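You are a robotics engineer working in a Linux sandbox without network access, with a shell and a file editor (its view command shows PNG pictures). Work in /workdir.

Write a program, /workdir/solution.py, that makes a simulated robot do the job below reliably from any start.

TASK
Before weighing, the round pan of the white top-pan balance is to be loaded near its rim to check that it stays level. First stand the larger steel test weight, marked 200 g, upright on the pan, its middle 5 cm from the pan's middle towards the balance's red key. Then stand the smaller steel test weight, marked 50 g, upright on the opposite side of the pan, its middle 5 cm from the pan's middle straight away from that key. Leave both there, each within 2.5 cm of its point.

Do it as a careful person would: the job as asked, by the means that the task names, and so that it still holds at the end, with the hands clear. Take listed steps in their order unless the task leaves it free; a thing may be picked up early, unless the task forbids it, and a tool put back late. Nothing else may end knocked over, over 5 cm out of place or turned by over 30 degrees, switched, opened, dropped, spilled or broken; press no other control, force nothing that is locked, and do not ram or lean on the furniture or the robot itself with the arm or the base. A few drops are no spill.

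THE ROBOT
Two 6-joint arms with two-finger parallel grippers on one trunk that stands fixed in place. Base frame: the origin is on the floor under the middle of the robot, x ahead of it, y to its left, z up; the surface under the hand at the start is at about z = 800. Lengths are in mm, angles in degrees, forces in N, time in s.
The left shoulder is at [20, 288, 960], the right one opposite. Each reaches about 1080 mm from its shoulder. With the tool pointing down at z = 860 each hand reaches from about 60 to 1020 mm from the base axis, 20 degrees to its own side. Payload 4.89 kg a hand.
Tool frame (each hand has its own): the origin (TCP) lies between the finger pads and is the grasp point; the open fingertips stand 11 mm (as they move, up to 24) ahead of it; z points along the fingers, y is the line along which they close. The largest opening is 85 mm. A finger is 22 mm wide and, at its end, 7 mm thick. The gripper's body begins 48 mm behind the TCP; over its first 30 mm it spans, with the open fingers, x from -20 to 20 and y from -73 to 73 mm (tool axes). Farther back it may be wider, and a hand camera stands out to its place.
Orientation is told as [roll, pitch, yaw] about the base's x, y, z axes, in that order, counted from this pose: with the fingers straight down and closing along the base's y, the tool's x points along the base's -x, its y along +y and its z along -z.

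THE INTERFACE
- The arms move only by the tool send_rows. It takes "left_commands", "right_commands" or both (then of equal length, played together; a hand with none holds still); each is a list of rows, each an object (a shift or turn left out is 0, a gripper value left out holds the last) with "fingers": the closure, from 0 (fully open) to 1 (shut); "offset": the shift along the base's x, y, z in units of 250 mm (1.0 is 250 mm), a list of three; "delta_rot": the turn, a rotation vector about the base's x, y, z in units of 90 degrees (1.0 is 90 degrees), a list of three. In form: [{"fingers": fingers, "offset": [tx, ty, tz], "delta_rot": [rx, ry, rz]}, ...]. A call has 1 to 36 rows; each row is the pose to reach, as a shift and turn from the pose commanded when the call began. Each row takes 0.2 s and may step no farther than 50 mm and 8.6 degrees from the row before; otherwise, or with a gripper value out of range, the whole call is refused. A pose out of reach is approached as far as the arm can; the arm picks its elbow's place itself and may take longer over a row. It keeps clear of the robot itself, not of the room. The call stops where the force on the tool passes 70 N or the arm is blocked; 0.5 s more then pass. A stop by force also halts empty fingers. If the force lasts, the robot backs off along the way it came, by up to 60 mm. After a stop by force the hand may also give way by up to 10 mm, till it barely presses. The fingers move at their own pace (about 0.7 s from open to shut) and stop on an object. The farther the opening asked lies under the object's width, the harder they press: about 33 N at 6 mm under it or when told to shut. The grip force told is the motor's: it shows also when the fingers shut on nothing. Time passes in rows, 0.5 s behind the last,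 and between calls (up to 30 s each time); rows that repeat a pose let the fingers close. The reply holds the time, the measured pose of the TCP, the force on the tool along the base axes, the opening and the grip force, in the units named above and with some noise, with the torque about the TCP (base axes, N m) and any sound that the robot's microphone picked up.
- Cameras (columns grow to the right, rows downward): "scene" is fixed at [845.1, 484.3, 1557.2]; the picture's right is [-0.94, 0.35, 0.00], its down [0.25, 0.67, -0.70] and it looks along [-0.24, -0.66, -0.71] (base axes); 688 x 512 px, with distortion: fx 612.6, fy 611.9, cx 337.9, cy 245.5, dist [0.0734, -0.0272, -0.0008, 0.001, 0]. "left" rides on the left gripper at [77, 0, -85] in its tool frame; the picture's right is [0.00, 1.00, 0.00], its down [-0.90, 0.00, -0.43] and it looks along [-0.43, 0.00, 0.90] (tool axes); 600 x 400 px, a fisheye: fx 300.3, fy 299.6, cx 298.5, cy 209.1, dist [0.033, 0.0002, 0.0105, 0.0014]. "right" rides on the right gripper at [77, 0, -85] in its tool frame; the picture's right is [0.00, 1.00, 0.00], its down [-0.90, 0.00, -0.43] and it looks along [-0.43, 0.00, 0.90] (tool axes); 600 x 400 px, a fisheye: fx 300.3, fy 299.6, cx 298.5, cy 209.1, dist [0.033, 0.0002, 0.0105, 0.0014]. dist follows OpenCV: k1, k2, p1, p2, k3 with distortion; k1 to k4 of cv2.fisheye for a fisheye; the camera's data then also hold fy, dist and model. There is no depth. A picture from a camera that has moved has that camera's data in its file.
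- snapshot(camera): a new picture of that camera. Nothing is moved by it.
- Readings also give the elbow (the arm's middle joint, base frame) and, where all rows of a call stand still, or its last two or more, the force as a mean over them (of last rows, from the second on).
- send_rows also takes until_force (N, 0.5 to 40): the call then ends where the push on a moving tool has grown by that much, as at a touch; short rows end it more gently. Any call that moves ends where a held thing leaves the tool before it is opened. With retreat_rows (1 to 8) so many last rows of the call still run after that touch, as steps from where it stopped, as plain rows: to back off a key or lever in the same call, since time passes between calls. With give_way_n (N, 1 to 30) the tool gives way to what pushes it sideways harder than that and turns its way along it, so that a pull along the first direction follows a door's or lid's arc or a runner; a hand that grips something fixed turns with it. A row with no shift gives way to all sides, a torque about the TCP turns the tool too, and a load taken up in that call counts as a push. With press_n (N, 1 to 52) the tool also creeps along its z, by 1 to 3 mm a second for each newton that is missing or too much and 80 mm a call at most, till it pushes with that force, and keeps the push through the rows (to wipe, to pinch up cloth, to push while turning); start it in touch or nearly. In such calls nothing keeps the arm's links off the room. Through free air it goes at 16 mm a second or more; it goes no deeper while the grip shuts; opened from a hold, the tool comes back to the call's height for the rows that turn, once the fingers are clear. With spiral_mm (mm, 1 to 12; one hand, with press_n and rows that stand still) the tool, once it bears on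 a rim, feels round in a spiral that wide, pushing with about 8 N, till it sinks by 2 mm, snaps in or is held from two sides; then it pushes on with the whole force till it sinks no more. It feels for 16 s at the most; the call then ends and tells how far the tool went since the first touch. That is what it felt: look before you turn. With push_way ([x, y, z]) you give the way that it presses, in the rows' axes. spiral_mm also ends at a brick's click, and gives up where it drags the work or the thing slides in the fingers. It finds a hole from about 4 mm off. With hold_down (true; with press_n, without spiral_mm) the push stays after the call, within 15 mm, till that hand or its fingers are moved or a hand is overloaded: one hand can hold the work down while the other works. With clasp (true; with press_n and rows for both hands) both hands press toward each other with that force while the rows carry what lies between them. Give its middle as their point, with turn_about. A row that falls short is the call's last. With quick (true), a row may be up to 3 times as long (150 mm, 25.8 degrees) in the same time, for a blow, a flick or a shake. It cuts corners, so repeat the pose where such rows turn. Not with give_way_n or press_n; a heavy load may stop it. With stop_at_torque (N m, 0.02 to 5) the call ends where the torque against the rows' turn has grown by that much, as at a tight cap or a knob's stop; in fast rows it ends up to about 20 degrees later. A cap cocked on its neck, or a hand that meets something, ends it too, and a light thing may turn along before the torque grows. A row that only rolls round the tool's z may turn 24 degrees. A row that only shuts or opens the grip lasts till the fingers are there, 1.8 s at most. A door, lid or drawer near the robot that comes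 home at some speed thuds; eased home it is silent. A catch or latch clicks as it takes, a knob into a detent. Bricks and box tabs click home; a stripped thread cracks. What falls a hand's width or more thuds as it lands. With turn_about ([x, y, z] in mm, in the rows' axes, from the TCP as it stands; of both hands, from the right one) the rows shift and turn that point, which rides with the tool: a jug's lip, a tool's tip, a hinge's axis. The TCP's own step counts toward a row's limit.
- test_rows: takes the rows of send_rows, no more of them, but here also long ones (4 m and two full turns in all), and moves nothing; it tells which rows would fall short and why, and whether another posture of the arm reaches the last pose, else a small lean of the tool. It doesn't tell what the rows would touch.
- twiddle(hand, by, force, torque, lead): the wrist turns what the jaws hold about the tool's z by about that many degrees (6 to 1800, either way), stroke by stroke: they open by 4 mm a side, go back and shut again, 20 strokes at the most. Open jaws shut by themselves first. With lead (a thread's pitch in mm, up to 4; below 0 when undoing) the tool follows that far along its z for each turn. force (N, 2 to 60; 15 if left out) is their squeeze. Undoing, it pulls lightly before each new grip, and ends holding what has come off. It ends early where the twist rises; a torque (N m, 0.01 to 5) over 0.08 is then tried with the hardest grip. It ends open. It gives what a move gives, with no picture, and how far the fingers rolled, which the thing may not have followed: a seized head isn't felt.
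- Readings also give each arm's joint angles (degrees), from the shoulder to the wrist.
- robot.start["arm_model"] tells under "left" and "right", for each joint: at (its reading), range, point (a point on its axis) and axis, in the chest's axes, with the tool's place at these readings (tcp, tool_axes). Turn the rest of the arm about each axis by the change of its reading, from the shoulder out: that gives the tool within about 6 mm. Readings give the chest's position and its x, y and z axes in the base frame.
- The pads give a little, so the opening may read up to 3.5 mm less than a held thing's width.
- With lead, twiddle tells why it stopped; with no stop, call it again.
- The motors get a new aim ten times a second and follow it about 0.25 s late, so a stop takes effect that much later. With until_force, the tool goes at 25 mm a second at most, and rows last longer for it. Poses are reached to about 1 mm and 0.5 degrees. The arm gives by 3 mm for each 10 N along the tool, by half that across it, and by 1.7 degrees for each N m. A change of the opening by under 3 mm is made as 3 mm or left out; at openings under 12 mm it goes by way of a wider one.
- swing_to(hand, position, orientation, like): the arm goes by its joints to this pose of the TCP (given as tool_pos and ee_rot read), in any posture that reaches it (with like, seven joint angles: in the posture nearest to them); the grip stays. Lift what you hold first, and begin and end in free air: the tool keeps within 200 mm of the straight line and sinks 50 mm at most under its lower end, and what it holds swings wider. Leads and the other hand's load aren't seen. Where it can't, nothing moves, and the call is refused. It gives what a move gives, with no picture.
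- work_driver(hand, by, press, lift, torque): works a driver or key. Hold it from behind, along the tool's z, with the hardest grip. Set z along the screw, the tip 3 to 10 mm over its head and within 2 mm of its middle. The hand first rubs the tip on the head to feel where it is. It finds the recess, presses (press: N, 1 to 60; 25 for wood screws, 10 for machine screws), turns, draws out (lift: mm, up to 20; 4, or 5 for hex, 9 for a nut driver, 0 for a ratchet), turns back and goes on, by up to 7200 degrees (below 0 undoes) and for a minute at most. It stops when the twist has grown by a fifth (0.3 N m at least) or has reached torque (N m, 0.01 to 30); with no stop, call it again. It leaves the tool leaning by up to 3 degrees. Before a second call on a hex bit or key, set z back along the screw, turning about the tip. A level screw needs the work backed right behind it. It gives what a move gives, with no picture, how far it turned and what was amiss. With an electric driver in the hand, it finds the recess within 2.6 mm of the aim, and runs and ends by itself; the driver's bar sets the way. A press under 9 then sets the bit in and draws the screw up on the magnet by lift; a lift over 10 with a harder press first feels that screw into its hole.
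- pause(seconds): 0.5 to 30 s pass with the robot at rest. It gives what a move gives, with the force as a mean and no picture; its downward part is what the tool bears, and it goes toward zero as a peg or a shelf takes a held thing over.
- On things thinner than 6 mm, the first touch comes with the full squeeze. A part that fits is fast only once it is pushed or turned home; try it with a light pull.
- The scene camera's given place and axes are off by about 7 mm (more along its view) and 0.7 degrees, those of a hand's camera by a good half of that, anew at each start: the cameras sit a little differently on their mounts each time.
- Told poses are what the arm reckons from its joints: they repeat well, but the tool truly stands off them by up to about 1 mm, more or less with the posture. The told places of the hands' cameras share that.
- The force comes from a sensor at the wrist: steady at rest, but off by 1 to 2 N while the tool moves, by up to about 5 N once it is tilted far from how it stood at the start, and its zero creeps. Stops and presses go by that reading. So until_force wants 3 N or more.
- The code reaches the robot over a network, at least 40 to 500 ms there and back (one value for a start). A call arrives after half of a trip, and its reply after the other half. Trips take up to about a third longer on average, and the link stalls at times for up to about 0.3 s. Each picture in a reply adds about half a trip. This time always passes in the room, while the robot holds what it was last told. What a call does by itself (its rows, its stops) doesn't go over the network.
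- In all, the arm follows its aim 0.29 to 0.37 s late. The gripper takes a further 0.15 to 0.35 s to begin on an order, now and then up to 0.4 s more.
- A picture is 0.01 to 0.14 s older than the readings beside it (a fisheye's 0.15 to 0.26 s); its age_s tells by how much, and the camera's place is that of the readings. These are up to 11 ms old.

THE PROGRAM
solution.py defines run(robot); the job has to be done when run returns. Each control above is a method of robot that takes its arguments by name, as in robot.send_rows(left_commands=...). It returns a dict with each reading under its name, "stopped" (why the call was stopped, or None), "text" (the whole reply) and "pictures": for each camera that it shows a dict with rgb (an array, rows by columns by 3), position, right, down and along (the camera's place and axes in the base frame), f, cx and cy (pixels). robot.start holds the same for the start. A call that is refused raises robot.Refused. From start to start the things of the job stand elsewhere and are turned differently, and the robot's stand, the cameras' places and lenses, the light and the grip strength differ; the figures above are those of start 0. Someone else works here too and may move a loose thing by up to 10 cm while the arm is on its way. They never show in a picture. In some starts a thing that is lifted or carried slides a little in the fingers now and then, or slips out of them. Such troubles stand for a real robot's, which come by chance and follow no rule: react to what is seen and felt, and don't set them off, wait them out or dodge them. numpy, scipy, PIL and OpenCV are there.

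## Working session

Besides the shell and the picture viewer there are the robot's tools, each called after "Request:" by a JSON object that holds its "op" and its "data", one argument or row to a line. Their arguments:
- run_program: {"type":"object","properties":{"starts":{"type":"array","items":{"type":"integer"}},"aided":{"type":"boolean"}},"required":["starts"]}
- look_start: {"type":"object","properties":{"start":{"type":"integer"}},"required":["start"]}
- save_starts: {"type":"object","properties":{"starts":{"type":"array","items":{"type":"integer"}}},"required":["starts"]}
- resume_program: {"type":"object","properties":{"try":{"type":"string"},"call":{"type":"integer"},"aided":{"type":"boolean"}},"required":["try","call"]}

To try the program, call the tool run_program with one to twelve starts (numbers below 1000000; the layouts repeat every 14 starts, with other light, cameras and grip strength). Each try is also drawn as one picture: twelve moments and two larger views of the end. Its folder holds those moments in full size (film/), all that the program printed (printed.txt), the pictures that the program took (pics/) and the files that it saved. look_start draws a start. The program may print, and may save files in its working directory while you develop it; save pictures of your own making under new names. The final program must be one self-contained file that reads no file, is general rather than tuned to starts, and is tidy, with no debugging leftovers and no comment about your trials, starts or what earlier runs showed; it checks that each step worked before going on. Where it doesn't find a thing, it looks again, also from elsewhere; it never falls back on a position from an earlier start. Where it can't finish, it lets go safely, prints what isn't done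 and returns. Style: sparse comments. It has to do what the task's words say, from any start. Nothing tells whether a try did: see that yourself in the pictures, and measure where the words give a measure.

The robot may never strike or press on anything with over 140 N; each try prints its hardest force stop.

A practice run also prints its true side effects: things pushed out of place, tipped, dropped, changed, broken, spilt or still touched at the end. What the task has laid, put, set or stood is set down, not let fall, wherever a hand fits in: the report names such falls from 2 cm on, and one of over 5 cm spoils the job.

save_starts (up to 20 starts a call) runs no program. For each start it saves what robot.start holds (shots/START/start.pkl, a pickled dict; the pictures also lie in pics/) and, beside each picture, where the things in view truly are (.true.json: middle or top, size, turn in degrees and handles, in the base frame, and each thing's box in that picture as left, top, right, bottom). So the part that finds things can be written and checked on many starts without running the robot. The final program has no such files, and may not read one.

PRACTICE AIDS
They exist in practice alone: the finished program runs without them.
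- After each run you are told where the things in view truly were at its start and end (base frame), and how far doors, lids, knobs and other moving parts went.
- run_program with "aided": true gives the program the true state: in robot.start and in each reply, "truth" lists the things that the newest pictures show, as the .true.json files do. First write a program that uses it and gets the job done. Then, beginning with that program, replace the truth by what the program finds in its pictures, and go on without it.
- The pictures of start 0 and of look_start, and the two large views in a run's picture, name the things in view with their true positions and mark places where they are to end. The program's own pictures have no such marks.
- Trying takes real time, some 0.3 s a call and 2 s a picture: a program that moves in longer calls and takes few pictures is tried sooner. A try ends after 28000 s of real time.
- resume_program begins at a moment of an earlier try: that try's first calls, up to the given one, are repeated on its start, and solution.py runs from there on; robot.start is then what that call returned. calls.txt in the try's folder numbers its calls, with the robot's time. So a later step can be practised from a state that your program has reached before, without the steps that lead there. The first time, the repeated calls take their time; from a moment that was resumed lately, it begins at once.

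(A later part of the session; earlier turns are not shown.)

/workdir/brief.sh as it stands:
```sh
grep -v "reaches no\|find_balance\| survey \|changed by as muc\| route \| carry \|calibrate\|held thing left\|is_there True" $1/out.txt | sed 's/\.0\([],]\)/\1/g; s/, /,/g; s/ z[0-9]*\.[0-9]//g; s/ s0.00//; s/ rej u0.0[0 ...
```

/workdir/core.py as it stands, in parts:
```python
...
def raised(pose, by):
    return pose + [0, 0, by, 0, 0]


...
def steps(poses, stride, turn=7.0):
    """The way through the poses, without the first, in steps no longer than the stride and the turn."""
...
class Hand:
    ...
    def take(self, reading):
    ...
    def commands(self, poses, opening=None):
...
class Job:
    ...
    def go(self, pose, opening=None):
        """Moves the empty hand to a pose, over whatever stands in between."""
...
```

Request:
{"op": "run_program", "data": {
  "starts": [28,30,31,34,35],
  "aided": true
}}

```text
start 28: the program crashed; ended at 497 s after 410 calls; force stops 0; side effects: weight tipped; picture: runs/011_start28/film.png
truly, at the start (base frame, mm): test weight middle [560.0, -128.0, 822.0], turned 4.0 degrees; top pan balance pan top [820.0, 100.0, 872.0], turned -90.0 degrees; test weight middle [456.0, -245.0, 814.0], turned -8.0 degrees; acidity meter electrode holder middle [804.0, -283.0, 1052.0], slid to 0.1 (shut 0.0, open 110.0); mortar middle [610.0, 270.0, 832.0], turned -90.0 degrees; top pan balance power key middle [661.0, 165.0, 839.0], slid to -0.0 (shut 0.0, open 3.0); top pan balance tare key middle [661.0, 100.0, 839.0], slid to -0.0 (shut 0.0, open 3.0); glass beaker middle [645.0, -310.0, 836.0], turned -90.0 degrees; glass beaker middle [645.0, -220.0, 836.0], turned -90.0 degrees; sample bottle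 cap middle [635.0, -40.0, 897.0], turned -90.0 degrees; tag printer print key middle [740.0, 385.0, 890.0], slid to -0.0 (shut 0.0, open 3.0); glass beaker middle [660.0, -400.0, 847.0], turned -90.0 degrees; glass beaker middle [645.0, -130.0, 836.0], turned -90.0 degrees; top pan balance cal key middle [661.0, 35.0, 839.0], slid to -0.0 (shut 0.0, open 3.0); pestle middle [553.0, 430.0, 817.0], turned -82.0 degrees; acidity meter cal key middle [742.0, -190.0, 842.0], slid to -0.0 (shut 0.0, open 3.0)
truly, at the end (base frame, mm): test weight middle [529.0, 96.0, 815.0], turned -75.0 degrees; top pan balance pan top [820.0, 100.0, 872.0], turned -90.0 degrees; test weight middle [456.0, -245.0, 814.0], turned -8.0 degrees; top pan balance tare key middle [661.0, 100.0, 839.0], slid to -0.0 (shut 0.0, open 3.0); top pan balance cal key middle [661.0, 35.0, 839.0], slid to -0.0 (shut 0.0, open 3.0); top pan balance power key middle [661.0, 165.0, 839.0], slid to -0.0 (shut 0.0, open 3.0); sample bottle cap middle [635.0, -40.0, 897.0], turned -90.0 degrees; sample bottle middle [635.0, -40.0, 851.0], turned -90.0 degrees; mortar middle [610.0, 270.0, 832.0], turned -90.0 degrees; glass beaker middle [645.0, -130.0, 836.0], turned -90.0 degrees; top pan balance middle [780.0, 100.0, 836.0], turned -90.0 degrees; acidity meter power key middle [742.0, -110.0, 842.0], slid to -0.0 (shut 0.0, open 3.0); acidity meter read key middle [742.0, -150.0, 842.0], slid to -0.0 (shut 0.0, open 3.0); glass beaker middle [645.0, -220.0, 836.0], turned -90.0 degrees; pestle middle [553.0, 430.0, 817.0], turned -82.0 degrees; tag printer print key middle [740.0, 385.0, 890.0], slid to -0.0 (shut 0.0, open 3.0)
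truly, parts that move: acidity meter electrode holder slides from 0 (shut) to 110 (open) mm: 0.1 at the start, 0.1 to 0.1 on the way, 0.1 at the end; top pan balance power key slides from 0 (shut) to 3 (open) mm: -0 at the start, -0 to -0 on the way, -0 at the end; top pan balance tare key slides from 0 (shut) to 3 (open) mm: -0 at the start, -0 to -0 on the way, -0 at the end; tag printer print key slides from 0 (shut) to 3 (open) mm: -0 at the start, -0 to -0 on the way, -0 at the end; top pan balance cal key slides from 0 (shut) to 3 (open) mm: -0 at the start, -0 to -0 on the way, -0 at the end; acidity meter cal key slides from 0 (shut) to 3 (open) mm: -0 at the start, -0 to -0 on the way, -0 at the end; tag printer power key slides from 0 (shut) to 3 (open) mm: -0 at the start, -0 to -0 on the way, -0 at the end; burette stopcock turns from 0 (shut) to 90 (open) degrees: 0 at the start, 0 to 0 on the way, 0 at the end
The 200 g weight: dropped on purpose. Looking again.
The 200 g weight: the fingers did not get hold of it. Looking again.
The 200 g weight: the hand met something on its way. Looking again.
Traceback (most recent call last):
  File "solution.py", line 958, in run
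    try: _run(robot)
         ~~~~^^^^^^^
  File "solution.py", line 893, in run
    step()
    ~~~~^^
  File "solution.py", line 871, in work
    found = self.advance(kind, survey or self.survey(misses > 0), views, on_balance)
  File "solution.py", line 920, in g
    try: r=f(*a,**k)
           ~^^^^^^^^
  File "solution.py", line 855, in advance
    close_views, weight = self.search(kind, survey)
                          ~~~~~~~~~~~^^^^^^^^^^^^^^
  File "solution.py", line 716, in search
    for place in likely_places(survey, self.grid, self.bench, self.balance, kind):
                 ~~~~~~~~~~~~~^^^^^^^^^^^^^^^^^^^^^^^^^^^^^^^^^^^^^^^^^^^^^^^^^^^
  File "solution.py", line 475, in likely_places
    inside, around = (cv2.filter2D(empty, -1, disc / disc.sum())
    ^^^^^^^^^^^^^^
  File "solution.py", line 475, in <genexpr>
    inside, around = (cv2.filter2D(empty, -1, disc / disc.sum())
                      ~~~~~~~~~~~~^^^^^^^^^^^^^^^^^^^^^^^^^^^^^^
cv2.error: OpenCV(4.12.0) :-1: error: (-5:Bad argument) in function 'filter2D'
> Overload resolution failed:
>  - src is not a numpy array, neither a scalar
>  - Expected Ptr<cv::UMat> for argument 'src'

start 30: the program crashed; ended at 834 s after 814 calls; force stops 0; side effects: weight tipped; picture: runs/011_start30/film.png
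truly, at the start (base frame, mm): test weight middle [487.0, -138.0, 822.0], turned -110.0 degrees; top pan balance pan top [820.0, 50.0, 872.0], turned -90.0 degrees; test weight middle [581.0, 29.0, 814.0], turned 160.0 degrees; acidity meter electrode holder middle [804.0, -333.0, 1052.0], slid to 0.1 (shut 0.0, open 110.0); glass beaker middle [645.0, -270.0, 836.0], turned -90.0 degrees; glass beaker middle [645.0, -360.0, 836.0], turned -90.0 degrees; sample bottle cap middle [635.0, -90.0, 897.0], turned -90.0 degrees; glass beaker middle [645.0, -180.0, 836.0], turned -90.0 degrees; acidity meter cal key middle [742.0, -240.0, 842.0], slid to -0.0 (shut 0.0, open 3.0); glass beaker middle [660.0, -450.0, 847.0], turned -90.0 degrees; tag printer print key middle [740.0, 335.0, 890.0], slid to -0.0 (shut 0.0, open 3.0); acidity meter read key middle [742.0, -200.0, 842.0], slid to -0.0 (shut 0.0, open 3.0); mortar middle [610.0, 220.0, 832.0], turned -90.0 degrees; acidity meter power key middle [742.0, -160.0, 842.0], slid to -0.0 (shut 0.0, open 3.0); tag printer power key middle [740.0, 410.0, 890.0], slid to -0.0 (shut 0.0, open 3.0); sample bottle middle [635.0, -90.0, 851.0], turned -90.0 degrees
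truly, at the end (base frame, mm): test weight middle [773.0, 69.0, 894.0], turned -61.0 degrees; top pan balance pan top [820.0, 50.0, 872.0], turned -90.0 degrees; test weight middle [845.0, 21.0, 882.0], turned -55.0 degrees; pestle middle [573.0, 381.0, 817.0], turned -104.0 degrees; mortar middle [610.0, 220.0, 832.0], turned -90.0 degrees; tag printer print key middle [740.0, 335.0, 890.0], slid to -0.0 (shut 0.0, open 3.0); tag printer power key middle [740.0, 410.0, 890.0], slid to -0.0 (shut 0.0, open 3.0); top pan balance power key middle [661.0, 115.0, 839.0], slid to -0.0 (shut 0.0, open 3.0); lab towel middle [436.0, 517.0, 801.0], its own corners [[342.0, 657.0, 802.0], [348.0, 381.0, 802.0], [522.0, 380.0, 801.0], [515.0, 656.0, 801.0]], 100% lying open; tag printer middle [773.0, 370.0, 848.0], turned -90.0 degrees; tag printer lid middle [835.0, 370.0, 921.0], turned to -0.0 degrees (shut 0.0, open 100.0); pellet press pump lever middle [721.0, 565.0, 1009.0], turned to -0.0 degrees (shut 0.0, open 28.0); pellet die middle [580.0, 600.0, 835.0], turned -90.0 degrees; top pan balance tare key middle [661.0, 50.0, 839.0], slid to -0.0 (shut 0.0, open 3.0); pellet press release valve middle [656.0, 640.0, 850.0], turned to 90.0 degrees (shut 0.0, open 90.0); top pan balance cal key middle [661.0, -15.0, 839.0], slid to -0.0 (shut 0.0, open 3.0)
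truly, parts that move: acidity meter electrode holder slides from 0 (shut) to 110 (open) mm: 0.1 at the start, 0.1 to 0.1 on the way, 0.1 at the end; acidity meter cal key slides from 0 (shut) to 3 (open) mm: -0 at the start, -0 to -0 on the way, -0 at the end; tag printer print key slides from 0 (shut) to 3 (open) mm: -0 at the start, -0 to -0 on the way, -0 at the end; acidity meter read key slides from 0 (shut) to 3 (open) mm: -0 at the start, -0 to -0 on the way, -0 at the end; acidity meter power key slides from 0 (shut) to 3 (open) mm: -0 at the start, -0 to -0 on the way, -0 at the end; tag printer power key slides from 0 (shut) to 3 (open) mm: -0 at the start, -0 to -0 on the way, -0 at the end; pellet press pump lever turns from 0 (shut) to 28 (open) degrees: -0 at the start, -0 to -0 on the way, -0 at the end; tag printer lid turns from 0 (shut) to 100 (open) degrees: -0 at the start, -0 to -0 on the way, -0 at the end
The 200 g weight: dropped on purpose. Looking again.
The 50 g weight: dropped on purpose. Looking again.
The 50 g weight: dropped on purpose. Looking again.
The 50 g weight: the fingers did not get hold of it. Looking again.
The 50 g weight: the hand met something on its way. Looking again.
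Traceback (most recent call last):
  File "solution.py", line 958, in run
    try: _run(robot)
         ~~~~^^^^^^^
  File "solution.py", line 893, in run
    step()
    ~~~~^^
  File "solution.py", line 871, in work
    found = self.advance(kind, survey or self.survey(misses > 0), views, on_balance)
  File "solution.py", line 920, in g
    try: r=f(*a,**k)
           ~^^^^^^^^
  File "solution.py", line 855, in advance
    close_views, weight = self.search(kind, survey)
                          ~~~~~~~~~~~^^^^^^^^^^^^^^
  File "solution.py", line 716, in search
    for place in likely_places(survey, self.grid, self.bench, self.balance, kind):
                 ~~~~~~~~~~~~~^^^^^^^^^^^^^^^^^^^^^^^^^^^^^^^^^^^^^^^^^^^^^^^^^^^
  File "solution.py", line 475, in likely_places
    inside, around = (cv2.filter2D(empty, -1, disc / disc.sum())
    ^^^^^^^^^^^^^^
  File "solution.py", line 475, in <genexpr>
    inside, around = (cv2.filter2D(empty, -1, disc / disc.sum())
                      ~~~~~~~~~~~~^^^^^^^^^^^^^^^^^^^^^^^^^^^^^^
cv2.error: OpenCV(4.12.0) :-1: error: (-5:Bad argument) in function 'filter2D'
> Overload resolution failed:
>  - src is not a numpy array, neither a scalar
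>  - Expected Ptr<cv::UMat> for argument 'src'

start 31: the program crashed; ended at 1049 s after 984 calls; force stops 0; side effects: weight tipped; weight was dropped, not set down; test weight was let fall 8 cm into its place; picture: runs/011_start31/film.png
truly, at the start (base frame, mm): test weight middle [478.0, -162.0, 822.0], turned 13.0 degrees; top pan balance pan top [870.0, 0.0, 872.0], turned -90.0 degrees; test weight middle [490.0, -104.0, 814.0], turned -93.0 degrees; mortar middle [660.0, 170.0, 832.0], turned -90.0 degrees; tag printer print key middle [790.0, 285.0, 890.0], slid to -0.0 (shut 0.0, open 3.0); top pan balance power key middle [711.0, 65.0, 839.0], slid to -0.0 (shut 0.0, open 3.0); pestle middle [603.0, 330.0, 817.0], turned -82.0 degrees; acidity meter electrode holder middle [854.0, -383.0, 1052.0], slid to 0.1 (shut 0.0, open 110.0); tag printer power key middle [790.0, 360.0, 890.0], slid to -0.0 (shut 0.0, open 3.0); glass beaker middle [695.0, -410.0, 836.0], turned -90.0 degrees; glass beaker middle [695.0, -320.0, 836.0], turned -90.0 degrees; top pan balance tare key middle [711.0, 0.0, 839.0], slid to -0.0 (shut 0.0, open 3.0); tag printer lid middle [885.0, 320.0, 921.0], turned to -0.0 degrees (shut 0.0, open 100.0); glass beaker middle [710.0, -500.0, 847.0], turned -90.0 degrees; sample bottle cap middle [685.0, -140.0, 897.0], turned -90.0 degrees; tag printer middle [823.0, 320.0, 848.0], turned -90.0 degrees
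truly, at the end (base frame, mm): test weight middle [824.0, 18.0, 894.0], turned -177.0 degrees; top pan balance pan top [870.0, 0.0, 872.0], turned -90.0 degrees; test weight middle [659.0, 113.0, 810.0], turned 41.0 degrees; pestle middle [602.0, 330.0, 817.0], turned -82.0 degrees; mortar middle [660.0, 170.0, 832.0], turned -90.0 degrees; tag printer print key middle [790.0, 285.0, 890.0], slid to -0.0 (shut 0.0, open 3.0); tag printer power key middle [790.0, 360.0, 890.0], slid to -0.0 (shut 0.0, open 3.0); top pan balance power key middle [711.0, 65.0, 839.0], slid to -0.0 (shut 0.0, open 3.0); lab towel middle [486.0, 467.0, 801.0], its own corners [[392.0, 607.0, 802.0], [398.0, 331.0, 802.0], [572.0, 330.0, 801.0], [565.0, 606.0, 801.0]], 100% lying open; tag printer middle [823.0, 320.0, 848.0], turned -90.0 degrees; tag printer lid middle [885.0, 320.0, 921.0], turned to -0.0 degrees (shut 0.0, open 100.0); pellet press pump lever middle [771.0, 515.0, 1009.0], turned to -0.0 degrees (shut 0.0, open 28.0); pellet die middle [630.0, 550.0, 835.0], turned -90.0 degrees; top pan balance tare key middle [711.0, 0.0, 839.0], slid to -0.0 (shut 0.0, open 3.0); pellet press release valve middle [706.0, 590.0, 850.0], turned to 90.0 degrees (shut 0.0, open 90.0); top pan balance cal key middle [711.0, -65.0, 839.0], slid to -0.0 (shut 0.0, open 3.0)
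truly, parts that move: tag printer print key slides from 0 (shut) to 3 (open) mm: -0 at the start, -0 to -0 on the way, -0 at the end; top pan balance power key slides from 0 (shut) to 3 (open) mm: -0 at the start, -0 to -0 on the way, -0 at the end; acidity meter electrode holder slides from 0 (shut) to 110 (open) mm: 0.1 at the start, 0.1 to 0.1 on the way, 0.1 at the end; tag printer power key slides from 0 (shut) to 3 (open) mm: -0 at the start, -0 to -0 on the way, -0 at the end; top pan balance tare key slides from 0 (shut) to 3 (open) mm: -0 at the start, -0 to -0 on the way, -0 at the end; tag printer lid turns from 0 (shut) to 100 (open) degrees: -0 at the start, -0 to -0 on the way, -0 at the end; pellet press pump lever turns from 0 (shut) to 28 (open) degrees: -0 at the start, -0 to -0 on the way, -0 at the end; top pan balance cal key slides from 0 (shut) to 3 (open) mm: -0 at the start, -0 to -0 on the way, -0 at the end
The 200 g weight: dropped on purpose. Looking again.
The 200 g weight: it is no longer where it was seen. Looking again.
The 200 g weight: it is no longer where it was seen. Looking again.
The 200 g weight: it is no longer where it was seen. Looking again.
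The 50 g weight: dropped on purpose. Looking again.
The 50 g weight: the fingers did not get hold of it. Looking again.
The 50 g weight: the fingers did not get hold of it. Looking again.
The 50 g weight: the hand met something on its way. Looking again.
Traceback (most recent call last):
  File "solution.py", line 958, in run
    try: _run(robot)
         ~~~~^^^^^^^
  File "solution.py", line 893, in run
    step()
    ~~~~^^
  File "solution.py", line 871, in work
    found = self.advance(kind, survey or self.survey(misses > 0), views, on_balance)
  File "solution.py", line 920, in g
    try: r=f(*a,**k)
           ~^^^^^^^^
  File "solution.py", line 855, in advance
    close_views, weight = self.search(kind, survey)
                          ~~~~~~~~~~~^^^^^^^^^^^^^^
  File "solution.py", line 716, in search
    for place in likely_places(survey, self.grid, self.bench, self.balance, kind):
                 ~~~~~~~~~~~~~^^^^^^^^^^^^^^^^^^^^^^^^^^^^^^^^^^^^^^^^^^^^^^^^^^^
  File "solution.py", line 475, in likely_places
    inside, around = (cv2.filter2D(empty, -1, disc / disc.sum())
    ^^^^^^^^^^^^^^
  File "solution.py", line 475, in <genexpr>
    inside, around = (cv2.filter2D(empty, -1, disc / disc.sum())
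                      ~~~~~~~~~~~~^^^^^^^^^^^^^^^^^^^^^^^^^^^^^^
cv2.error: OpenCV(4.12.0) :-1: error: (-5:Bad argument) in function 'filter2D'
> Overload resolution failed:
>  - src is not a numpy array, neither a scalar
>  - Expected Ptr<cv::UMat> for argument 'src'

start 34: the program crashed; ended at 279 s after 310 calls; force stops 0; side effects: weight tipped; picture: runs/011_start34/film.png
truly, at the start (base frame, mm): test weight middle [514.0, -54.0, 822.0], turned -130.0 degrees; top pan balance pan top [870.0, 0.0, 872.0], turned -90.0 degrees; test weight middle [644.0, -239.0, 814.0], turned 91.0 degrees; acidity meter electrode holder middle [854.0, -383.0, 1052.0], slid to 0.1 (shut 0.0, open 110.0); mortar middle [660.0, 170.0, 832.0], turned -90.0 degrees; glass beaker middle [695.0, -320.0, 836.0], turned -90.0 degrees; sample bottle cap middle [685.0, -140.0, 897.0], turned -90.0 degrees; glass beaker middle [695.0, -410.0, 836.0], turned -90.0 degrees; top pan balance power key middle [711.0, 65.0, 839.0], slid to -0.0 (shut 0.0, open 3.0); glass beaker middle [695.0, -230.0, 836.0], turned -90.0 degrees; top pan balance tare key middle [711.0, 0.0, 839.0], slid to -0.0 (shut 0.0, open 3.0); glass beaker middle [710.0, -500.0, 847.0], turned -90.0 degrees; tag printer print key middle [790.0, 285.0, 890.0], slid to -0.0 (shut 0.0, open 3.0); acidity meter cal key middle [792.0, -290.0, 842.0], slid to -0.0 (shut 0.0, open 3.0); pestle middle [603.0, 330.0, 817.0], turned -82.0 degrees; sample bottle middle [685.0, -140.0, 851.0], turned -90.0 degrees
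truly, at the end (base frame, mm): test weight middle [555.0, 13.0, 815.0], turned 176.0 degrees; top pan balance pan top [870.0, 0.0, 872.0], turned -90.0 degrees; test weight middle [644.0, -239.0, 814.0], turned 91.0 degrees; top pan balance tare key middle [711.0, 0.0, 839.0], slid to -0.0 (shut 0.0, open 3.0); top pan balance power key middle [711.0, 65.0, 839.0], slid to -0.0 (shut 0.0, open 3.0); sample bottle cap middle [685.0, -140.0, 897.0], turned -90.0 degrees; top pan balance cal key middle [711.0, -65.0, 839.0], slid to -0.0 (shut 0.0, open 3.0); mortar middle [660.0, 170.0, 832.0], turned -90.0 degrees; sample bottle middle [685.0, -140.0, 851.0], turned -90.0 degrees; glass beaker middle [695.0, -230.0, 836.0], turned -90.0 degrees; top pan balance middle [830.0, 0.0, 836.0], turned -90.0 degrees; acidity meter power key middle [792.0, -210.0, 842.0], slid to -0.0 (shut 0.0, open 3.0); pestle middle [603.0, 330.0, 817.0], turned -82.0 degrees; tag printer print key middle [790.0, 285.0, 890.0], slid to -0.0 (shut 0.0, open 3.0); acidity meter read key middle [792.0, -250.0, 842.0], slid to -0.0 (shut 0.0, open 3.0); glass beaker middle [695.0, -320.0, 836.0], turned -90.0 degrees
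truly, parts that move: acidity meter electrode holder slides from 0 (shut) to 110 (open) mm: 0.1 at the start, 0.1 to 0.1 on the way, 0.1 at the end; top pan balance power key slides from 0 (shut) to 3 (open) mm: -0 at the start, -0 to -0 on the way, -0 at the end; top pan balance tare key slides from 0 (shut) to 3 (open) mm: -0 at the start, -0 to -0 on the way, -0 at the end; tag printer print key slides from 0 (shut) to 3 (open) mm: -0 at the start, -0 to -0 on the way, -0 at the end; acidity meter cal key slides from 0 (shut) to 3 (open) mm: -0 at the start, -0 to -0 on the way, -0 at the end; top pan balance cal key slides from 0 (shut) to 3 (open) mm: -0 at the start, -0 to -0 on the way, -0 at the end; tag printer power key slides from 0 (shut) to 3 (open) mm: -0 at the start, -0 to -0 on the way, -0 at the end; tag printer lid turns from 0 (shut) to 100 (open) degrees: -0 at the start, -0 to -0 on the way, -0 at the end
The 200 g weight: dropped on purpose. Looking again.
The 200 g weight: it is no longer where it was seen. Looking again.
The 200 g weight: the hand met something on its way. Looking again.
Traceback (most recent call last):
  File "solution.py", line 958, in run
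    try: _run(robot)
         ~~~~^^^^^^^
  File "solution.py", line 893, in run
    step()
    ~~~~^^
  File "solution.py", line 871, in work
    found = self.advance(kind, survey or self.survey(misses > 0), views, on_balance)
  File "solution.py", line 920, in g
    try: r=f(*a,**k)
           ~^^^^^^^^
  File "solution.py", line 855, in advance
    close_views, weight = self.search(kind, survey)
                          ~~~~~~~~~~~^^^^^^^^^^^^^^
  File "solution.py", line 716, in search
    for place in likely_places(survey, self.grid, self.bench, self.balance, kind):
                 ~~~~~~~~~~~~~^^^^^^^^^^^^^^^^^^^^^^^^^^^^^^^^^^^^^^^^^^^^^^^^^^^
  File "solution.py", line 475, in likely_places
    inside, around = (cv2.filter2D(empty, -1, disc / disc.sum())
    ^^^^^^^^^^^^^^
  File "solution.py", line 475, in <genexpr>
    inside, around = (cv2.filter2D(empty, -1, disc / disc.sum())
                      ~~~~~~~~~~~~^^^^^^^^^^^^^^^^^^^^^^^^^^^^^^
cv2.error: OpenCV(4.12.0) :-1: error: (-5:Bad argument) in function 'filter2D'
> Overload resolution failed:
>  - src is not a numpy array, neither a scalar
>  - Expected Ptr<cv::UMat> for argument 'src'

start 35: the program ran to its end; ended at 812 s after 807 calls; force stops 0; side effects: none; picture: runs/011_start35/film.png
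truly, at the start (base frame, mm): test weight middle [454.0, -143.0, 822.0], turned -114.0 degrees; top pan balance pan top [870.0, 0.0, 872.0], turned -90.0 degrees; test weight middle [627.0, -278.0, 814.0], turned 105.0 degrees; mortar middle [660.0, 170.0, 832.0], turned -90.0 degrees; sample bottle cap middle [685.0, -140.0, 897.0], turned -90.0 degrees; acidity meter electrode holder middle [854.0, -383.0, 1052.0], slid to 0.1 (shut 0.0, open 110.0); top pan balance power key middle [711.0, 65.0, 839.0], slid to -0.0 (shut 0.0, open 3.0); pestle middle [603.0, 330.0, 817.0], turned -82.0 degrees; glass beaker middle [695.0, -320.0, 836.0], turned -90.0 degrees; glass beaker middle [695.0, -230.0, 836.0], turned -90.0 degrees; tag printer print key middle [790.0, 285.0, 890.0], slid to -0.0 (shut 0.0, open 3.0); top pan balance tare key middle [711.0, 0.0, 839.0], slid to -0.0 (shut 0.0, open 3.0); glass beaker middle [695.0, -410.0, 836.0], turned -90.0 degrees; sample bottle middle [685.0, -140.0, 851.0], turned -90.0 degrees; acidity meter cal key middle [792.0, -290.0, 842.0], slid to -0.0 (shut 0.0, open 3.0); acidity meter read key middle [792.0, -250.0, 842.0], slid to -0.0 (shut 0.0, open 3.0)
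truly, at the end (base frame, mm): test weight middle [823.0, 18.0, 894.0], turned -53.0 degrees; top pan balance pan top [870.0, 0.0, 872.0], turned -90.0 degrees; test weight middle [903.0, -25.0, 886.0], turned 99.0 degrees; mortar middle [660.0, 170.0, 832.0], turned -90.0 degrees; pestle middle [603.0, 330.0, 817.0], turned -82.0 degrees; top pan balance power key middle [711.0, 65.0, 839.0], slid to -0.0 (shut 0.0, open 3.0); top pan balance tare key middle [711.0, 0.0, 839.0], slid to -0.0 (shut 0.0, open 3.0); tag printer print key middle [790.0, 285.0, 890.0], slid to -0.0 (shut 0.0, open 3.0); top pan balance cal key middle [711.0, -65.0, 839.0], slid to -0.0 (shut 0.0, open 3.0); sample bottle cap middle [685.0, -140.0, 897.0], turned -90.0 degrees; lab towel middle [486.0, 467.0, 801.0], its own corners [[392.0, 607.0, 802.0], [398.0, 331.0, 802.0], [572.0, 330.0, 801.0], [565.0, 606.0, 801.0]], 100% lying open; tag printer power key middle [790.0, 360.0, 890.0], slid to -0.0 (shut 0.0, open 3.0); sample bottle middle [685.0, -140.0, 851.0], turned -90.0 degrees; top pan balance middle [830.0, 0.0, 836.0], turned -90.0 degrees
truly, parts that move: acidity meter electrode holder slides from 0 (shut) to 110 (open) mm: 0.1 at the start, 0.1 to 0.1 on the way, 0.1 at the end; top pan balance power key slides from 0 (shut) to 3 (open) mm: -0 at the start, -0 to -0 on the way, -0 at the end; tag printer print key slides from 0 (shut) to 3 (open) mm: -0 at the start, -0 to -0 on the way, -0 at the end; top pan balance tare key slides from 0 (shut) to 3 (open) mm: -0 at the start, -0 to -0 on the way, -0 at the end; acidity meter cal key slides from 0 (shut) to 3 (open) mm: -0 at the start, -0 to -0 on the way, -0 at the end; acidity meter read key slides from 0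 (shut) to 3 (open) mm: -0 at the start, -0 to -0 on the way, -0 at the end; tag printer power key slides from 0 (shut) to 3 (open) mm: -0 at the start, -0 to -0 on the way, -0 at the end; top pan balance cal key slides from 0 (shut) to 3 (open) mm: -0 at the start, -0 to -0 on the way, -0 at the end
The 200 g weight: it slipped out of the fingers. Looking again.
The 200 g weight: it slipped out of the fingers. Looking again.
The 200 g weight: dropped on purpose. Looking again.
The 200 g weight: it slipped out of the fingers. Looking again.
The 50 g weight: it slipped out of the fingers. Looking again.
The 50 g weight: dropped on purpose. Looking again.
Both weights stand at their points on the pan.
```

```bash
cd /workdir; for d in runs/011_*; do echo == $d; sh brief.sh $d; done
```

```text
== runs/011_start28
   85 check_pan  rej u0.12 l0.13
  113 inspect [559,-126]: 200 g [559.5,-125.9] up s0.58
  113 plan grip [556,-127,826,15,30] tight 0 put [770,120,897,10,30] tight 0 -> 200 g [773.1,120.6] up 
  135 FORCED DROP at [270,-186] [550,-85,855,5,-8]  T:31@[544,-79,815]/90 19@[456,-245,814]/0
  139 SETBACK dropped on purpose  T:31@[544,-79,815]/90 19@[456,-245,814]/0
  157 check_pan  rej u0.14 l0.12
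  238 inspect [542,471]: 200 g [544.4,478.4] up s0.29
  238 plan grip [542,477,826,30,30] tight 306 put [770,120,897,10,30] tight 0 -> 200 g [773.3,120.6] up 
  251 SETBACK the fingers did not get hold of it  T:31@[544,-79,815]/90 19@[456,-245,814]/0
  271 check_pan  rej u0.14 l0.13
  349 inspect [537,-82]: 200 g [535.8,-79.2] knob 18 s0.27
  349 plan grip [536,-79,824,18,0] tight 0 put [520,102,824,15,0] tight 0 -> 200 g [519.5,102] knob 15 
  377 transfer ok T:31@[529,96,815]/90 19@[456,-245,814]/0 
  395 check_pan  rej u0.13 l0.13
  473 inspect [521,93]: 200 g [520.8,95.4] knob 18 s0.30
  473 plan grip [532,99,824,198,50] tight 1 put [509,99,825,195,-40] tight 0 -> 200 g [519.5,102] up 
  487 SETBACK the hand met something on its way  T:31@[529,96,815]/90 19@[456,-245,814]/0
  487 check_pan 
  487 Traceback (most recent call last):
  File "solution.py",line 958,in run
    try: _run(robot)
         ~~~~^^^^^^^
  File "solution.py",line 893,in run
    step()
    ~~~~^^
  File "solution.py",line 871,in work
  File "solution.py",line 920,in g
    try: r=f(*a,**k)
           ~^^^^^^^^
  File "solution.py",line 855,in advance
    close_views,weight = self.search(kind,survey)
                          ~~~~~~~~~~~^^^^^^^^^^^^^^
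  File "solution.py",line 716,in search
    for place in likely_places(survey,self.grid,self.bench,self.balance,kind):
                 ~~~~~~~~~~~~~^^^^^^^^^^^^^^^^^^^^^^^^^^^^^^^^^^^^^^^^^^^^^^^^^^^
  File "solution.py",line 475,in likely_places
    inside,around = (cv2.filter2D(empty,-1,disc / disc.sum())
    ^^^^^^^^^^^^^^
  File "solution.py",line 475,in <genexpr>
    inside,around = (cv2.filter2D(empty,-1,disc / disc.sum())
                      ~~~~~~~~~~~~^^^^^^^^^^^^^^^^^^^^^^^^^^^^^^
cv2.error: OpenCV(4.12.0) :-1: error: (-5:Bad argument) in function 'filter2D'
> Overload resolution failed:
>  - src is not a numpy array,neither a scalar
>  - Expected Ptr<cv::UMat> for argument 'src'


== runs/011_start30
   68 check_pan  rej u0.14 l0.15
   91 inspect [486,-137]: 200 g [485.8,-136.8] up s0.51
   91 plan grip [483,-138,829,15,30] tight 0 put [769,68,900,10,30] tight 0 -> 200 g [772.5,68.8] up 
  113 FORCED DROP at [308,-89] [510,-38,854,61,55]  T:31@[521,-3,822]/0 19@[581,29,814]/0
  116 SETBACK dropped on purpose  T:31@[521,-3,822]/0 19@[581,29,814]/0
  130 check_pan  rej u0.14 l0.13
  194 inspect [520,-2]: 200 g [519.4,-2.1] up s0.50
  194 plan grip [516,-3,829,15,30] tight 0 put [769,68,900,10,30] tight 0 -> 200 g [772.3,68.8] up 
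  223 transfer ok T:31@[773,69,894]/0 19@[581,29,814]/0 
  236 check_pan 200 g [771,68.6] up s0.37 rej u0.15 l0.15
  298 inspect [580,29]: 50 g [579.9,28.7] up s0.44
  298 plan grip [576,28,829,15,30] tight 0 put [861,30,900,10,30] tight 0 -> 50 g [864.9,30.7] up 
  317 FORCED DROP at [234,-27] [585,23,854,57,-8]  T:31@[773,69,894]/0 19@[614,10,810]/90
  320 SETBACK dropped on purpose  T:31@[773,69,894]/0 19@[614,10,810]/90
  335 check_pan 200 g [770.7,68.5] up s0.33 rej u0.14 l0.14
  398 inspect [609,9]: 50 g [608,9.5] knob 24 s0.36
  398 plan grip [608,9,827,24,0] tight 4 put [518,51,827,15,0] tight 0 -> 50 g [518,51] knob 15 
  422 transfer ok T:31@[773,69,894]/0 19@[522,55,810]/90 
  436 check_pan 200 g [771.8,70.2] up s0.32 rej u0.13 l0.14
  497 inspect [516,54]: 50 g [516.3,55] knob 12 s0.29
  497 plan grip [534,59,827,192,50] tight 3 put [502,47,828,195,-40] tight 0 -> 50 g [518,51] up 
  527 transfer ok T:31@[773,69,894]/0 19@[518,51,814]/0 
  545 check_pan 200 g [771.1,68.5] up s0.34 rej u0.14 l0.13
  609 inspect [518,52]: 50 g [516.4,51.3] up s0.41
  609 plan grip [513,50,829,15,30] tight 0 put [861,30,900,10,30] tight 0 -> 50 g [864.8,30.6] up 
  637 FORCED DROP at [-11,-32] [830,18,925,33,-8]  T:31@[773,69,894]/0 19@[845,21,882]/90
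  640 SETBACK dropped on purpose  T:31@[773,69,894]/0 19@[845,21,882]/90
  653 check_pan 200 g [770.7,68.6] up s0.34 rej u0.13 l0.28
  717 inspect [557,323]: 50 g [558.3,323.6] up s0.32
  717 plan grip [558,324,827,75,0] tight 21 put [518,51,827,60,0] tight 0 -> 50 g [518,51] up 
  736 SETBACK the fingers did not get hold of it  T:31@[773,69,894]/0 19@[845,21,882]/90
  751 check_pan 200 g [770.9,68.6] up s0.37 rej u0.14 l0.25
  817 inspect [556,324]: 50 g [557.6,325.7] up s0.32
  817 plan grip [558,326,827,255,0] tight 26 put [518,51,827,240,0] tight 0 -> 50 g [518,51] up 
  830 SETBACK the hand met something on its way  T:31@[773,69,894]/0 19@[845,21,882]/90
  830 check_pan 
  830 Traceback (most recent call last):
  File "solution.py",line 958,in run
    try: _run(robot)
         ~~~~^^^^^^^
  File "solution.py",line 893,in run
    step()
    ~~~~^^
  File "solution.py",line 871,in work
  File "solution.py",line 920,in g
    try: r=f(*a,**k)
           ~^^^^^^^^
  File "solution.py",line 855,in advance
    close_views,weight = self.search(kind,survey)
                          ~~~~~~~~~~~^^^^^^^^^^^^^^
  File "solution.py",line 716,in search
    for place in likely_places(survey,self.grid,self.bench,self.balance,kind):
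                 ~~~~~~~~~~~~~^^^^^^^^^^^^^^^^^^^^^^^^^^^^^^^^^^^^^^^^^^^^^^^^^^^
  File "solution.py",line 475,in likely_places
    inside,around = (cv2.filter2D(empty,-1,disc / disc.sum())
    ^^^^^^^^^^^^^^
  File "solution.py",line 475,in <genexpr>
    inside,around = (cv2.filter2D(empty,-1,disc / disc.sum())
                      ~~~~~~~~~~~~^^^^^^^^^^^^^^^^^^^^^^^^^^^^^^
cv2.error: OpenCV(4.12.0) :-1: error: (-5:Bad argument) in function 'filter2D'
> Overload resolution failed:
>  - src is not a numpy array,neither a scalar
>  - Expected Ptr<cv::UMat> for argument 'src'


== runs/011_start31
   71 check_pan  rej u0.13 l0.11
   95 inspect [480,-163]: 200 g [479.6,-162.9] up s0.45
   95 plan grip [476,-164,828,15,30] tight 4 put [821,17,900,10,30] tight 0 -> 200 g [824.6,18] up 
  123 FORCED DROP at [196,32] [675,31,886,16,-8]  T:31@[640,-16,815]/90 19@[490,-104,814]/0
  127 SETBACK dropped on purpose  T:31@[640,-16,815]/90 19@[490,-104,814]/0
  140 check_pan  rej u0.14 l0.15
  210 inspect [647,-19]: 200 g [647.5,-17.8] knob 168 s0.44
  210 plan grip [636,-15,825,-12,50] tight 0 put [568,11,827,105,-40] tight 0 -> 200 g [570.5,0] up 
  219 is_there False 200 g [650.5,-16.8] knob 168 s0.03 T:31@[640,-16,815]/90 19@[490,-104,814]/0 
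  219 SETBACK it is no longer where it was seen  T:31@[640,-16,815]/90 19@[490,-104,814]/0
  234 check_pan  rej u0.13 l0.14
  301 inspect [647,-20]: 200 g [647.3,-17.9] knob 168 s0.44
  301 plan grip [638,-16,827,168,-40] tight 0 put [574,-11,825,105,50] tight 0 -> 200 g [570.5,1.5] up 
  313 is_there False 200 g [649.3,-15.9] knob 168 s0.06 T:31@[640,-16,815]/90 19@[490,-104,814]/0 
  313 SETBACK it is no longer where it was seen  T:31@[640,-16,815]/90 19@[490,-104,814]/0
  332 check_pan  rej u0.14 l0.13
  399 inspect [647,-20]: 200 g [647.5,-17.7] knob 168 s0.43
  399 plan grip [636,-15,825,-12,50] tight 0 put [568,11,827,105,-40] tight 0 -> 200 g [570.5,0] up 
  407 is_there False 200 g [602.5,-62.7] knob 168 T:31@[640,-16,815]/90 19@[490,-104,814]/0 
  407 SETBACK it is no longer where it was seen  T:31@[640,-16,815]/90 19@[490,-104,814]/0
  422 check_pan  rej u0.13 l0.15
  489 inspect [647,-19]: 200 g [647.4,-18.4] knob 168 s0.42 rej u0.00 l0.11
  489 plan grip [638,-16,827,168,-40] tight 0 put [574,-12,825,105,50] tight 0 -> 200 g [570.5,0] up 
  519 transfer ok T:31@[571,-1,822]/0 19@[490,-104,814]/0 
  535 check_pan  rej u0.14 l0.12
  604 inspect [573,-2]: 200 g [572.8,-1.4] up s0.50
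  604 plan grip [570,-2,828,15,30] tight 0 put [821,18,900,10,30] tight 0 -> 200 g [824.7,18.3] up 
  633 transfer ok T:31@[824,18,894]/0 19@[490,-104,814]/0 
  646 check_pan 200 g [824,16.8] up s0.33 rej u0.13 l0.15
  711 inspect [491,-106]: 50 g [490.8,-105.1] up s0.41
  711 plan grip [487,-106,828,15,30] tight 0 put [913,-21,900,10,30] tight 0 -> 50 g [917,-20.1] up 
  737 FORCED DROP at [166,-32] [705,-32,900,18,55]  T:31@[824,18,894]/0 19@[659,113,810]/90
  741 SETBACK dropped on purpose  T:31@[824,18,894]/0 19@[659,113,810]/90
  754 check_pan 200 g [824.4,16.5] up s0.34 rej u0.14 l0.13
  822 inspect [609,272]: 50 g [610.9,272.8] up s0.32
  822 plan grip [611,267,826,90,0] tight 62 put [572,-6,826,105,0] tight 0 -> 50 g [570.5,0] up 
  841 SETBACK the fingers did not get hold of it  T:31@[824,18,894]/0 19@[659,113,810]/90
  856 check_pan 200 g [824.3,16.5] up s0.35 rej u0.13 l0.13
  927 inspect [610,272]: 50 g [611.9,273.1] up s0.32
  927 plan grip [615,268,826,120,0] tight 62 put [572,-6,826,105,0] tight 0 -> 50 g [570.5,0] up 
  947 SETBACK the fingers did not get hold of it  T:31@[824,18,894]/0 19@[659,113,810]/90
  963 check_pan 200 g [824.1,16.4] up s0.36 rej u0.13 l0.13
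 1030 inspect [609,272]: 50 g [610.3,272.5] up s0.33
 1030 plan grip [610,273,826,285,0] tight 96 put [570,0,826,285,0] tight 0 -> 50 g [570.5,0] up 
 1043 SETBACK the hand met something on its way  T:31@[824,18,894]/0 19@[659,113,810]/90
 1043 check_pan 
 1043 Traceback (most recent call last):
  File "solution.py",line 958,in run
    try: _run(robot)
         ~~~~^^^^^^^
  File "solution.py",line 893,in run
    step()
    ~~~~^^
  File "solution.py",line 871,in work
  File "solution.py",line 920,in g
    try: r=f(*a,**k)
           ~^^^^^^^^
  File "solution.py",line 855,in advance
    close_views,weight = self.search(kind,survey)
                          ~~~~~~~~~~~^^^^^^^^^^^^^^
  File "solution.py",line 716,in search
    for place in likely_places(survey,self.grid,self.bench,self.balance,kind):
                 ~~~~~~~~~~~~~^^^^^^^^^^^^^^^^^^^^^^^^^^^^^^^^^^^^^^^^^^^^^^^^^^^
  File "solution.py",line 475,in likely_places
    inside,around = (cv2.filter2D(empty,-1,disc / disc.sum())
    ^^^^^^^^^^^^^^
  File "solution.py",line 475,in <genexpr>
    inside,around = (cv2.filter2D(empty,-1,disc / disc.sum())
                      ~~~~~~~~~~~~^^^^^^^^^^^^^^^^^^^^^^^^^^^^^^
cv2.error: OpenCV(4.12.0) :-1: error: (-5:Bad argument) in function 'filter2D'
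> Overload resolution failed:
>  - src is not a numpy array,neither a scalar
>  - Expected Ptr<cv::UMat> for argument 'src'


== runs/011_start34
   62 check_pan  rej u0.15 l0.14
   85 inspect [515,-54]: 200 g [515,-53.8] up s0.50
   85 plan grip [512,-55,827,15,30] tight 0 put [821,19,899,9,30] tight 0 -> 200 g [824.1,19.3] up 
  104 FORCED DROP at [320,-17] [550,-12,852,59,-8]  T:31@[555,13,815]/90 19@[644,-239,814]/0
  108 SETBACK dropped on purpose  T:31@[555,13,815]/90 19@[644,-239,814]/0
  121 check_pan  rej u0.14 l0.18
  180 inspect [554,6]: 200 g [554.5,5.2] knob 84 s0.41
  180 plan grip [556,15,827,84,-40] tight 0 put [574,-8,825,105,50] tight 0 -> 200 g [570.5,4.5] up 
  190 is_there False 200 g [554.5,3.2] knob 84 s0.04 T:31@[555,13,815]/90 19@[644,-239,814]/0 
  190 SETBACK it is no longer where it was seen  T:31@[555,13,815]/90 19@[644,-239,814]/0
  204 check_pan  rej u0.14 l0.14
  264 inspect [557,5]: 200 g [554.7,5.2] knob 84 s0.39
  264 plan grip [556,17,825,264,50] tight 0 put [573,-6,827,285,-40] tight 0 -> 200 g [570.5,4.5] up 
  276 SETBACK the hand met something on its way  T:31@[555,13,815]/90 19@[644,-239,814]/0
  276 check_pan 
  276 Traceback (most recent call last):
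  File "solution.py",line 958,in run
    try: _run(robot)
         ~~~~^^^^^^^
  File "solution.py",line 893,in run
    step()
    ~~~~^^
  File "solution.py",line 871,in work
  File "solution.py",line 920,in g
    try: r=f(*a,**k)
           ~^^^^^^^^
  File "solution.py",line 855,in advance
    close_views,weight = self.search(kind,survey)
                          ~~~~~~~~~~~^^^^^^^^^^^^^^
  File "solution.py",line 716,in search
    for place in likely_places(survey,self.grid,self.bench,self.balance,kind):
                 ~~~~~~~~~~~~~^^^^^^^^^^^^^^^^^^^^^^^^^^^^^^^^^^^^^^^^^^^^^^^^^^^
  File "solution.py",line 475,in likely_places
    inside,around = (cv2.filter2D(empty,-1,disc / disc.sum())
    ^^^^^^^^^^^^^^
  File "solution.py",line 475,in <genexpr>
    inside,around = (cv2.filter2D(empty,-1,disc / disc.sum())
                      ~~~~~~~~~~~~^^^^^^^^^^^^^^^^^^^^^^^^^^^^^^
cv2.error: OpenCV(4.12.0) :-1: error: (-5:Bad argument) in function 'filter2D'
> Overload resolution failed:
>  - src is not a numpy array,neither a scalar
>  - Expected Ptr<cv::UMat> for argument 'src'


== runs/011_start35
   64 check_pan  rej u0.14 l0.15
   88 inspect [455,-143]: 200 g [453.6,-142.6] up s0.51
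   88 plan grip [450,-143,828,15,30] tight 0 put [821,18,899,10,30] tight 0 -> 200 g [824.1,18.7] up 
  108 SETBACK it slipped out of the fingers  T:31@[512,-70,822]/0 19@[627,-278,814]/0
  121 check_pan  rej u0.14 l0.15
  182 inspect [512,-70]: 200 g [513,-70] up s0.55
  182 plan grip [510,-71,828,15,30] tight 0 put [821,18,899,10,30] tight 0 -> 200 g [824.1,18.6] up 
  203 SETBACK it slipped out of the fingers  T:31@[631,25,822]/0 19@[627,-278,814]/0
  215 check_pan  rej u0.14 l0.12
  277 inspect [631,25]: 200 g [631.6,24.6] up s0.49
  277 plan grip [628,24,828,15,30] tight 0 put [821,18,899,10,30] tight 0 -> 200 g [824.1,18.6] up 
  298 FORCED DROP at [182,32] [689,32,893,10,30]  T:31@[663,26,815]/90 19@[627,-278,814]/0
  302 SETBACK dropped on purpose  T:31@[663,26,815]/90 19@[627,-278,814]/0
  313 check_pan  rej u0.14 l0.14
  374 inspect [671,28]: 200 g [670.6,24.3] knob 180 s0.55
  374 plan grip [659,24,825,0,50] tight 7 put [568,11,827,105,-40] tight 0 -> 200 g [570.5,0] up 
  400 transfer ok T:31@[571,0,822]/0 19@[627,-278,814]/0 
  415 check_pan  rej u0.13 l0.14
  476 inspect [571,1]: 200 g [571.7,0.4] up s0.51
  476 plan grip [569,-0,828,15,30] tight 0 put [821,18,899,10,30] tight 0 -> 200 g [824.1,18.7] up 
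  495 SETBACK it slipped out of the fingers  T:31@[572,1,822]/0 19@[627,-278,814]/0
  508 check_pan  rej u0.13 l0.14
  569 inspect [572,1]: 200 g [572.6,1.1] up s0.52
  569 plan grip [569,0,828,15,30] tight 0 put [821,18,899,10,30] tight 0 -> 200 g [824.3,18.8] up 
  597 transfer ok T:31@[823,18,894]/0 19@[627,-278,814]/0 
  609 check_pan 200 g [822.3,17.4] up s0.36 rej u0.13 l0.13
  670 inspect [628,-278]: 50 g [627.8,-278] up s0.47 rej u0.00 l0.12
  670 plan grip [624,-279,828,15,30] tight 0 put [913,-20,899,10,30] tight 0 -> 50 g [916.8,-19.1] up 
  689 SETBACK it slipped out of the fingers  T:31@[823,18,894]/0 19@[622,-232,814]/0
  702 check_pan 200 g [822.5,17.3] up s0.37 rej u0.14 l0.12
  762 inspect [623,-233]: 50 g [623.1,-232.4] up s0.49
  762 plan grip [620,-233,828,15,30] tight 0 put [913,-20,899,10,30] tight 0 -> 50 g [916.9,-19.2] up 
  789 FORCED DROP at [-22,-28] [892,-28,921,10,30]  T:31@[823,18,894]/0 19@[903,-25,886]/0
  793 SETBACK dropped on purpose  T:31@[823,18,894]/0 19@[903,-25,886]/0
  805 check_pan 200 g [822.2,17.3] up s0.38; 50 g [905,-25.5] up s0.33 rej u0.15 l0.13
  812 END  T:31@[823,18,894]/0 19@[903,-25,886]/0
```

```bash
cd /workdir
tail -22 runs/011_start34/calls.txt | head -5; grep -n "26[3-9]\.\|27[0-7]\." runs/011_start34/calls.txt | head -20; grep "reaches no" runs/011_start34/out.txt | head -5;  grep "reaches no" runs/011_start28/out.txt | head -8
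```

```text
289 275.9 s test_rows
290 276.0 s test_rows
291 276.0 s test_rows
292 276.1 s test_rows
293 278.0 s test_rows
281:281 263.6 s send_rows
282:282 263.7 s snapshot
283:283 268.6 s test_rows
284:284 268.6 s test_rows
285:285 269.0 s test_rows
286:286 275.7 s send_rows
287:287 275.8 s test_rows
288:288 275.8 s test_rows
289:289 275.9 s test_rows
290:290 276.0 s test_rows
291:291 276.0 s test_rows
292:292 276.1 s test_rows
   21 reaches no [320.0, -380.0, 1000.0, -20.0, 12.0] 
  137 reaches no [320.0, -380.0, 999.0, -20.0, 12.0] 
  220 reaches no [320.0, -380.0, 999.0, -20.0, 12.0] 
  276 reaches no [734.0, -53.0, 981.0, 21.0, 36.0] 
  276 reaches no [839.0, -60.0, 981.0, 21.0, 36.0] 
   28 reaches no [320.0, -380.0, 1000.0, -20.0, 12.0] 
  177 reaches no [320.0, -380.0, 998.0, -20.0, 12.0] 
  238 reaches no [541.0, 478.0, 816.0, 15.0, 30.0] 
  238 reaches no [541.0, 478.0, 816.0, 0.0, 30.0] 
  290 reaches no [320.0, -380.0, 998.0, -20.0, 12.0] 
  414 reaches no [320.0, -380.0, 998.0, -20.0, 12.0] 
  487 reaches no [685.0, 47.0, 979.0, 22.0, 36.0] 
  487 reaches no [790.0, 42.0, 979.0, 22.0, 36.0] 
```

```bash
cd /workdir && cat > exp1.py <<'E'

def run(robot):
    def J(tag,r): print(tag,r['left_tool_pos'],r['left_ee_rot'],r['left_joint angles'],r['left_elbow'],r.get('stopped'))
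    J('start',robot.start)
    h=Hand(robot,'left',0.); print(h.pose.round())
    print({k:[(j['range'],j['at']) for j in v] if isinstance(v,list) and isinstance(v[0],dict) else '' for k,v in robot.start.get('arm_model',{}).get('left',{}).items()} if 'arm_model' in robot.start else 'no model')
    grip=np.array([556,17,825,264,50.])
    print(robot.test_rows(**h.commands(steps([h.pose,raised(grip,110),raised(grip,-10)],400,turn=40))))
    way=steps([h.pose,raised(grip,135),raised(grip,50)],35)
    print(robot.test_rows(**h.commands(way[:30])))
    for i in range(0,len(way),5):
        r=robot.send_rows(**h.commands(way[i:i+5])); h.take(r); print(way[i:i+5][-1].round(),h.pose.round(),r['left_joint angles'],r['stopped'])
        if np.abs(h.pose-way[i:i+5][-1]).max()>6: print(r['text']); break
    print(robot.test_rows(**h.commands(steps([h.pose,np.array([734,-53,981,21,36.])],400,turn=40))))
E
cat core.py exp1.py > solution.py
```

```text
(no output)
```

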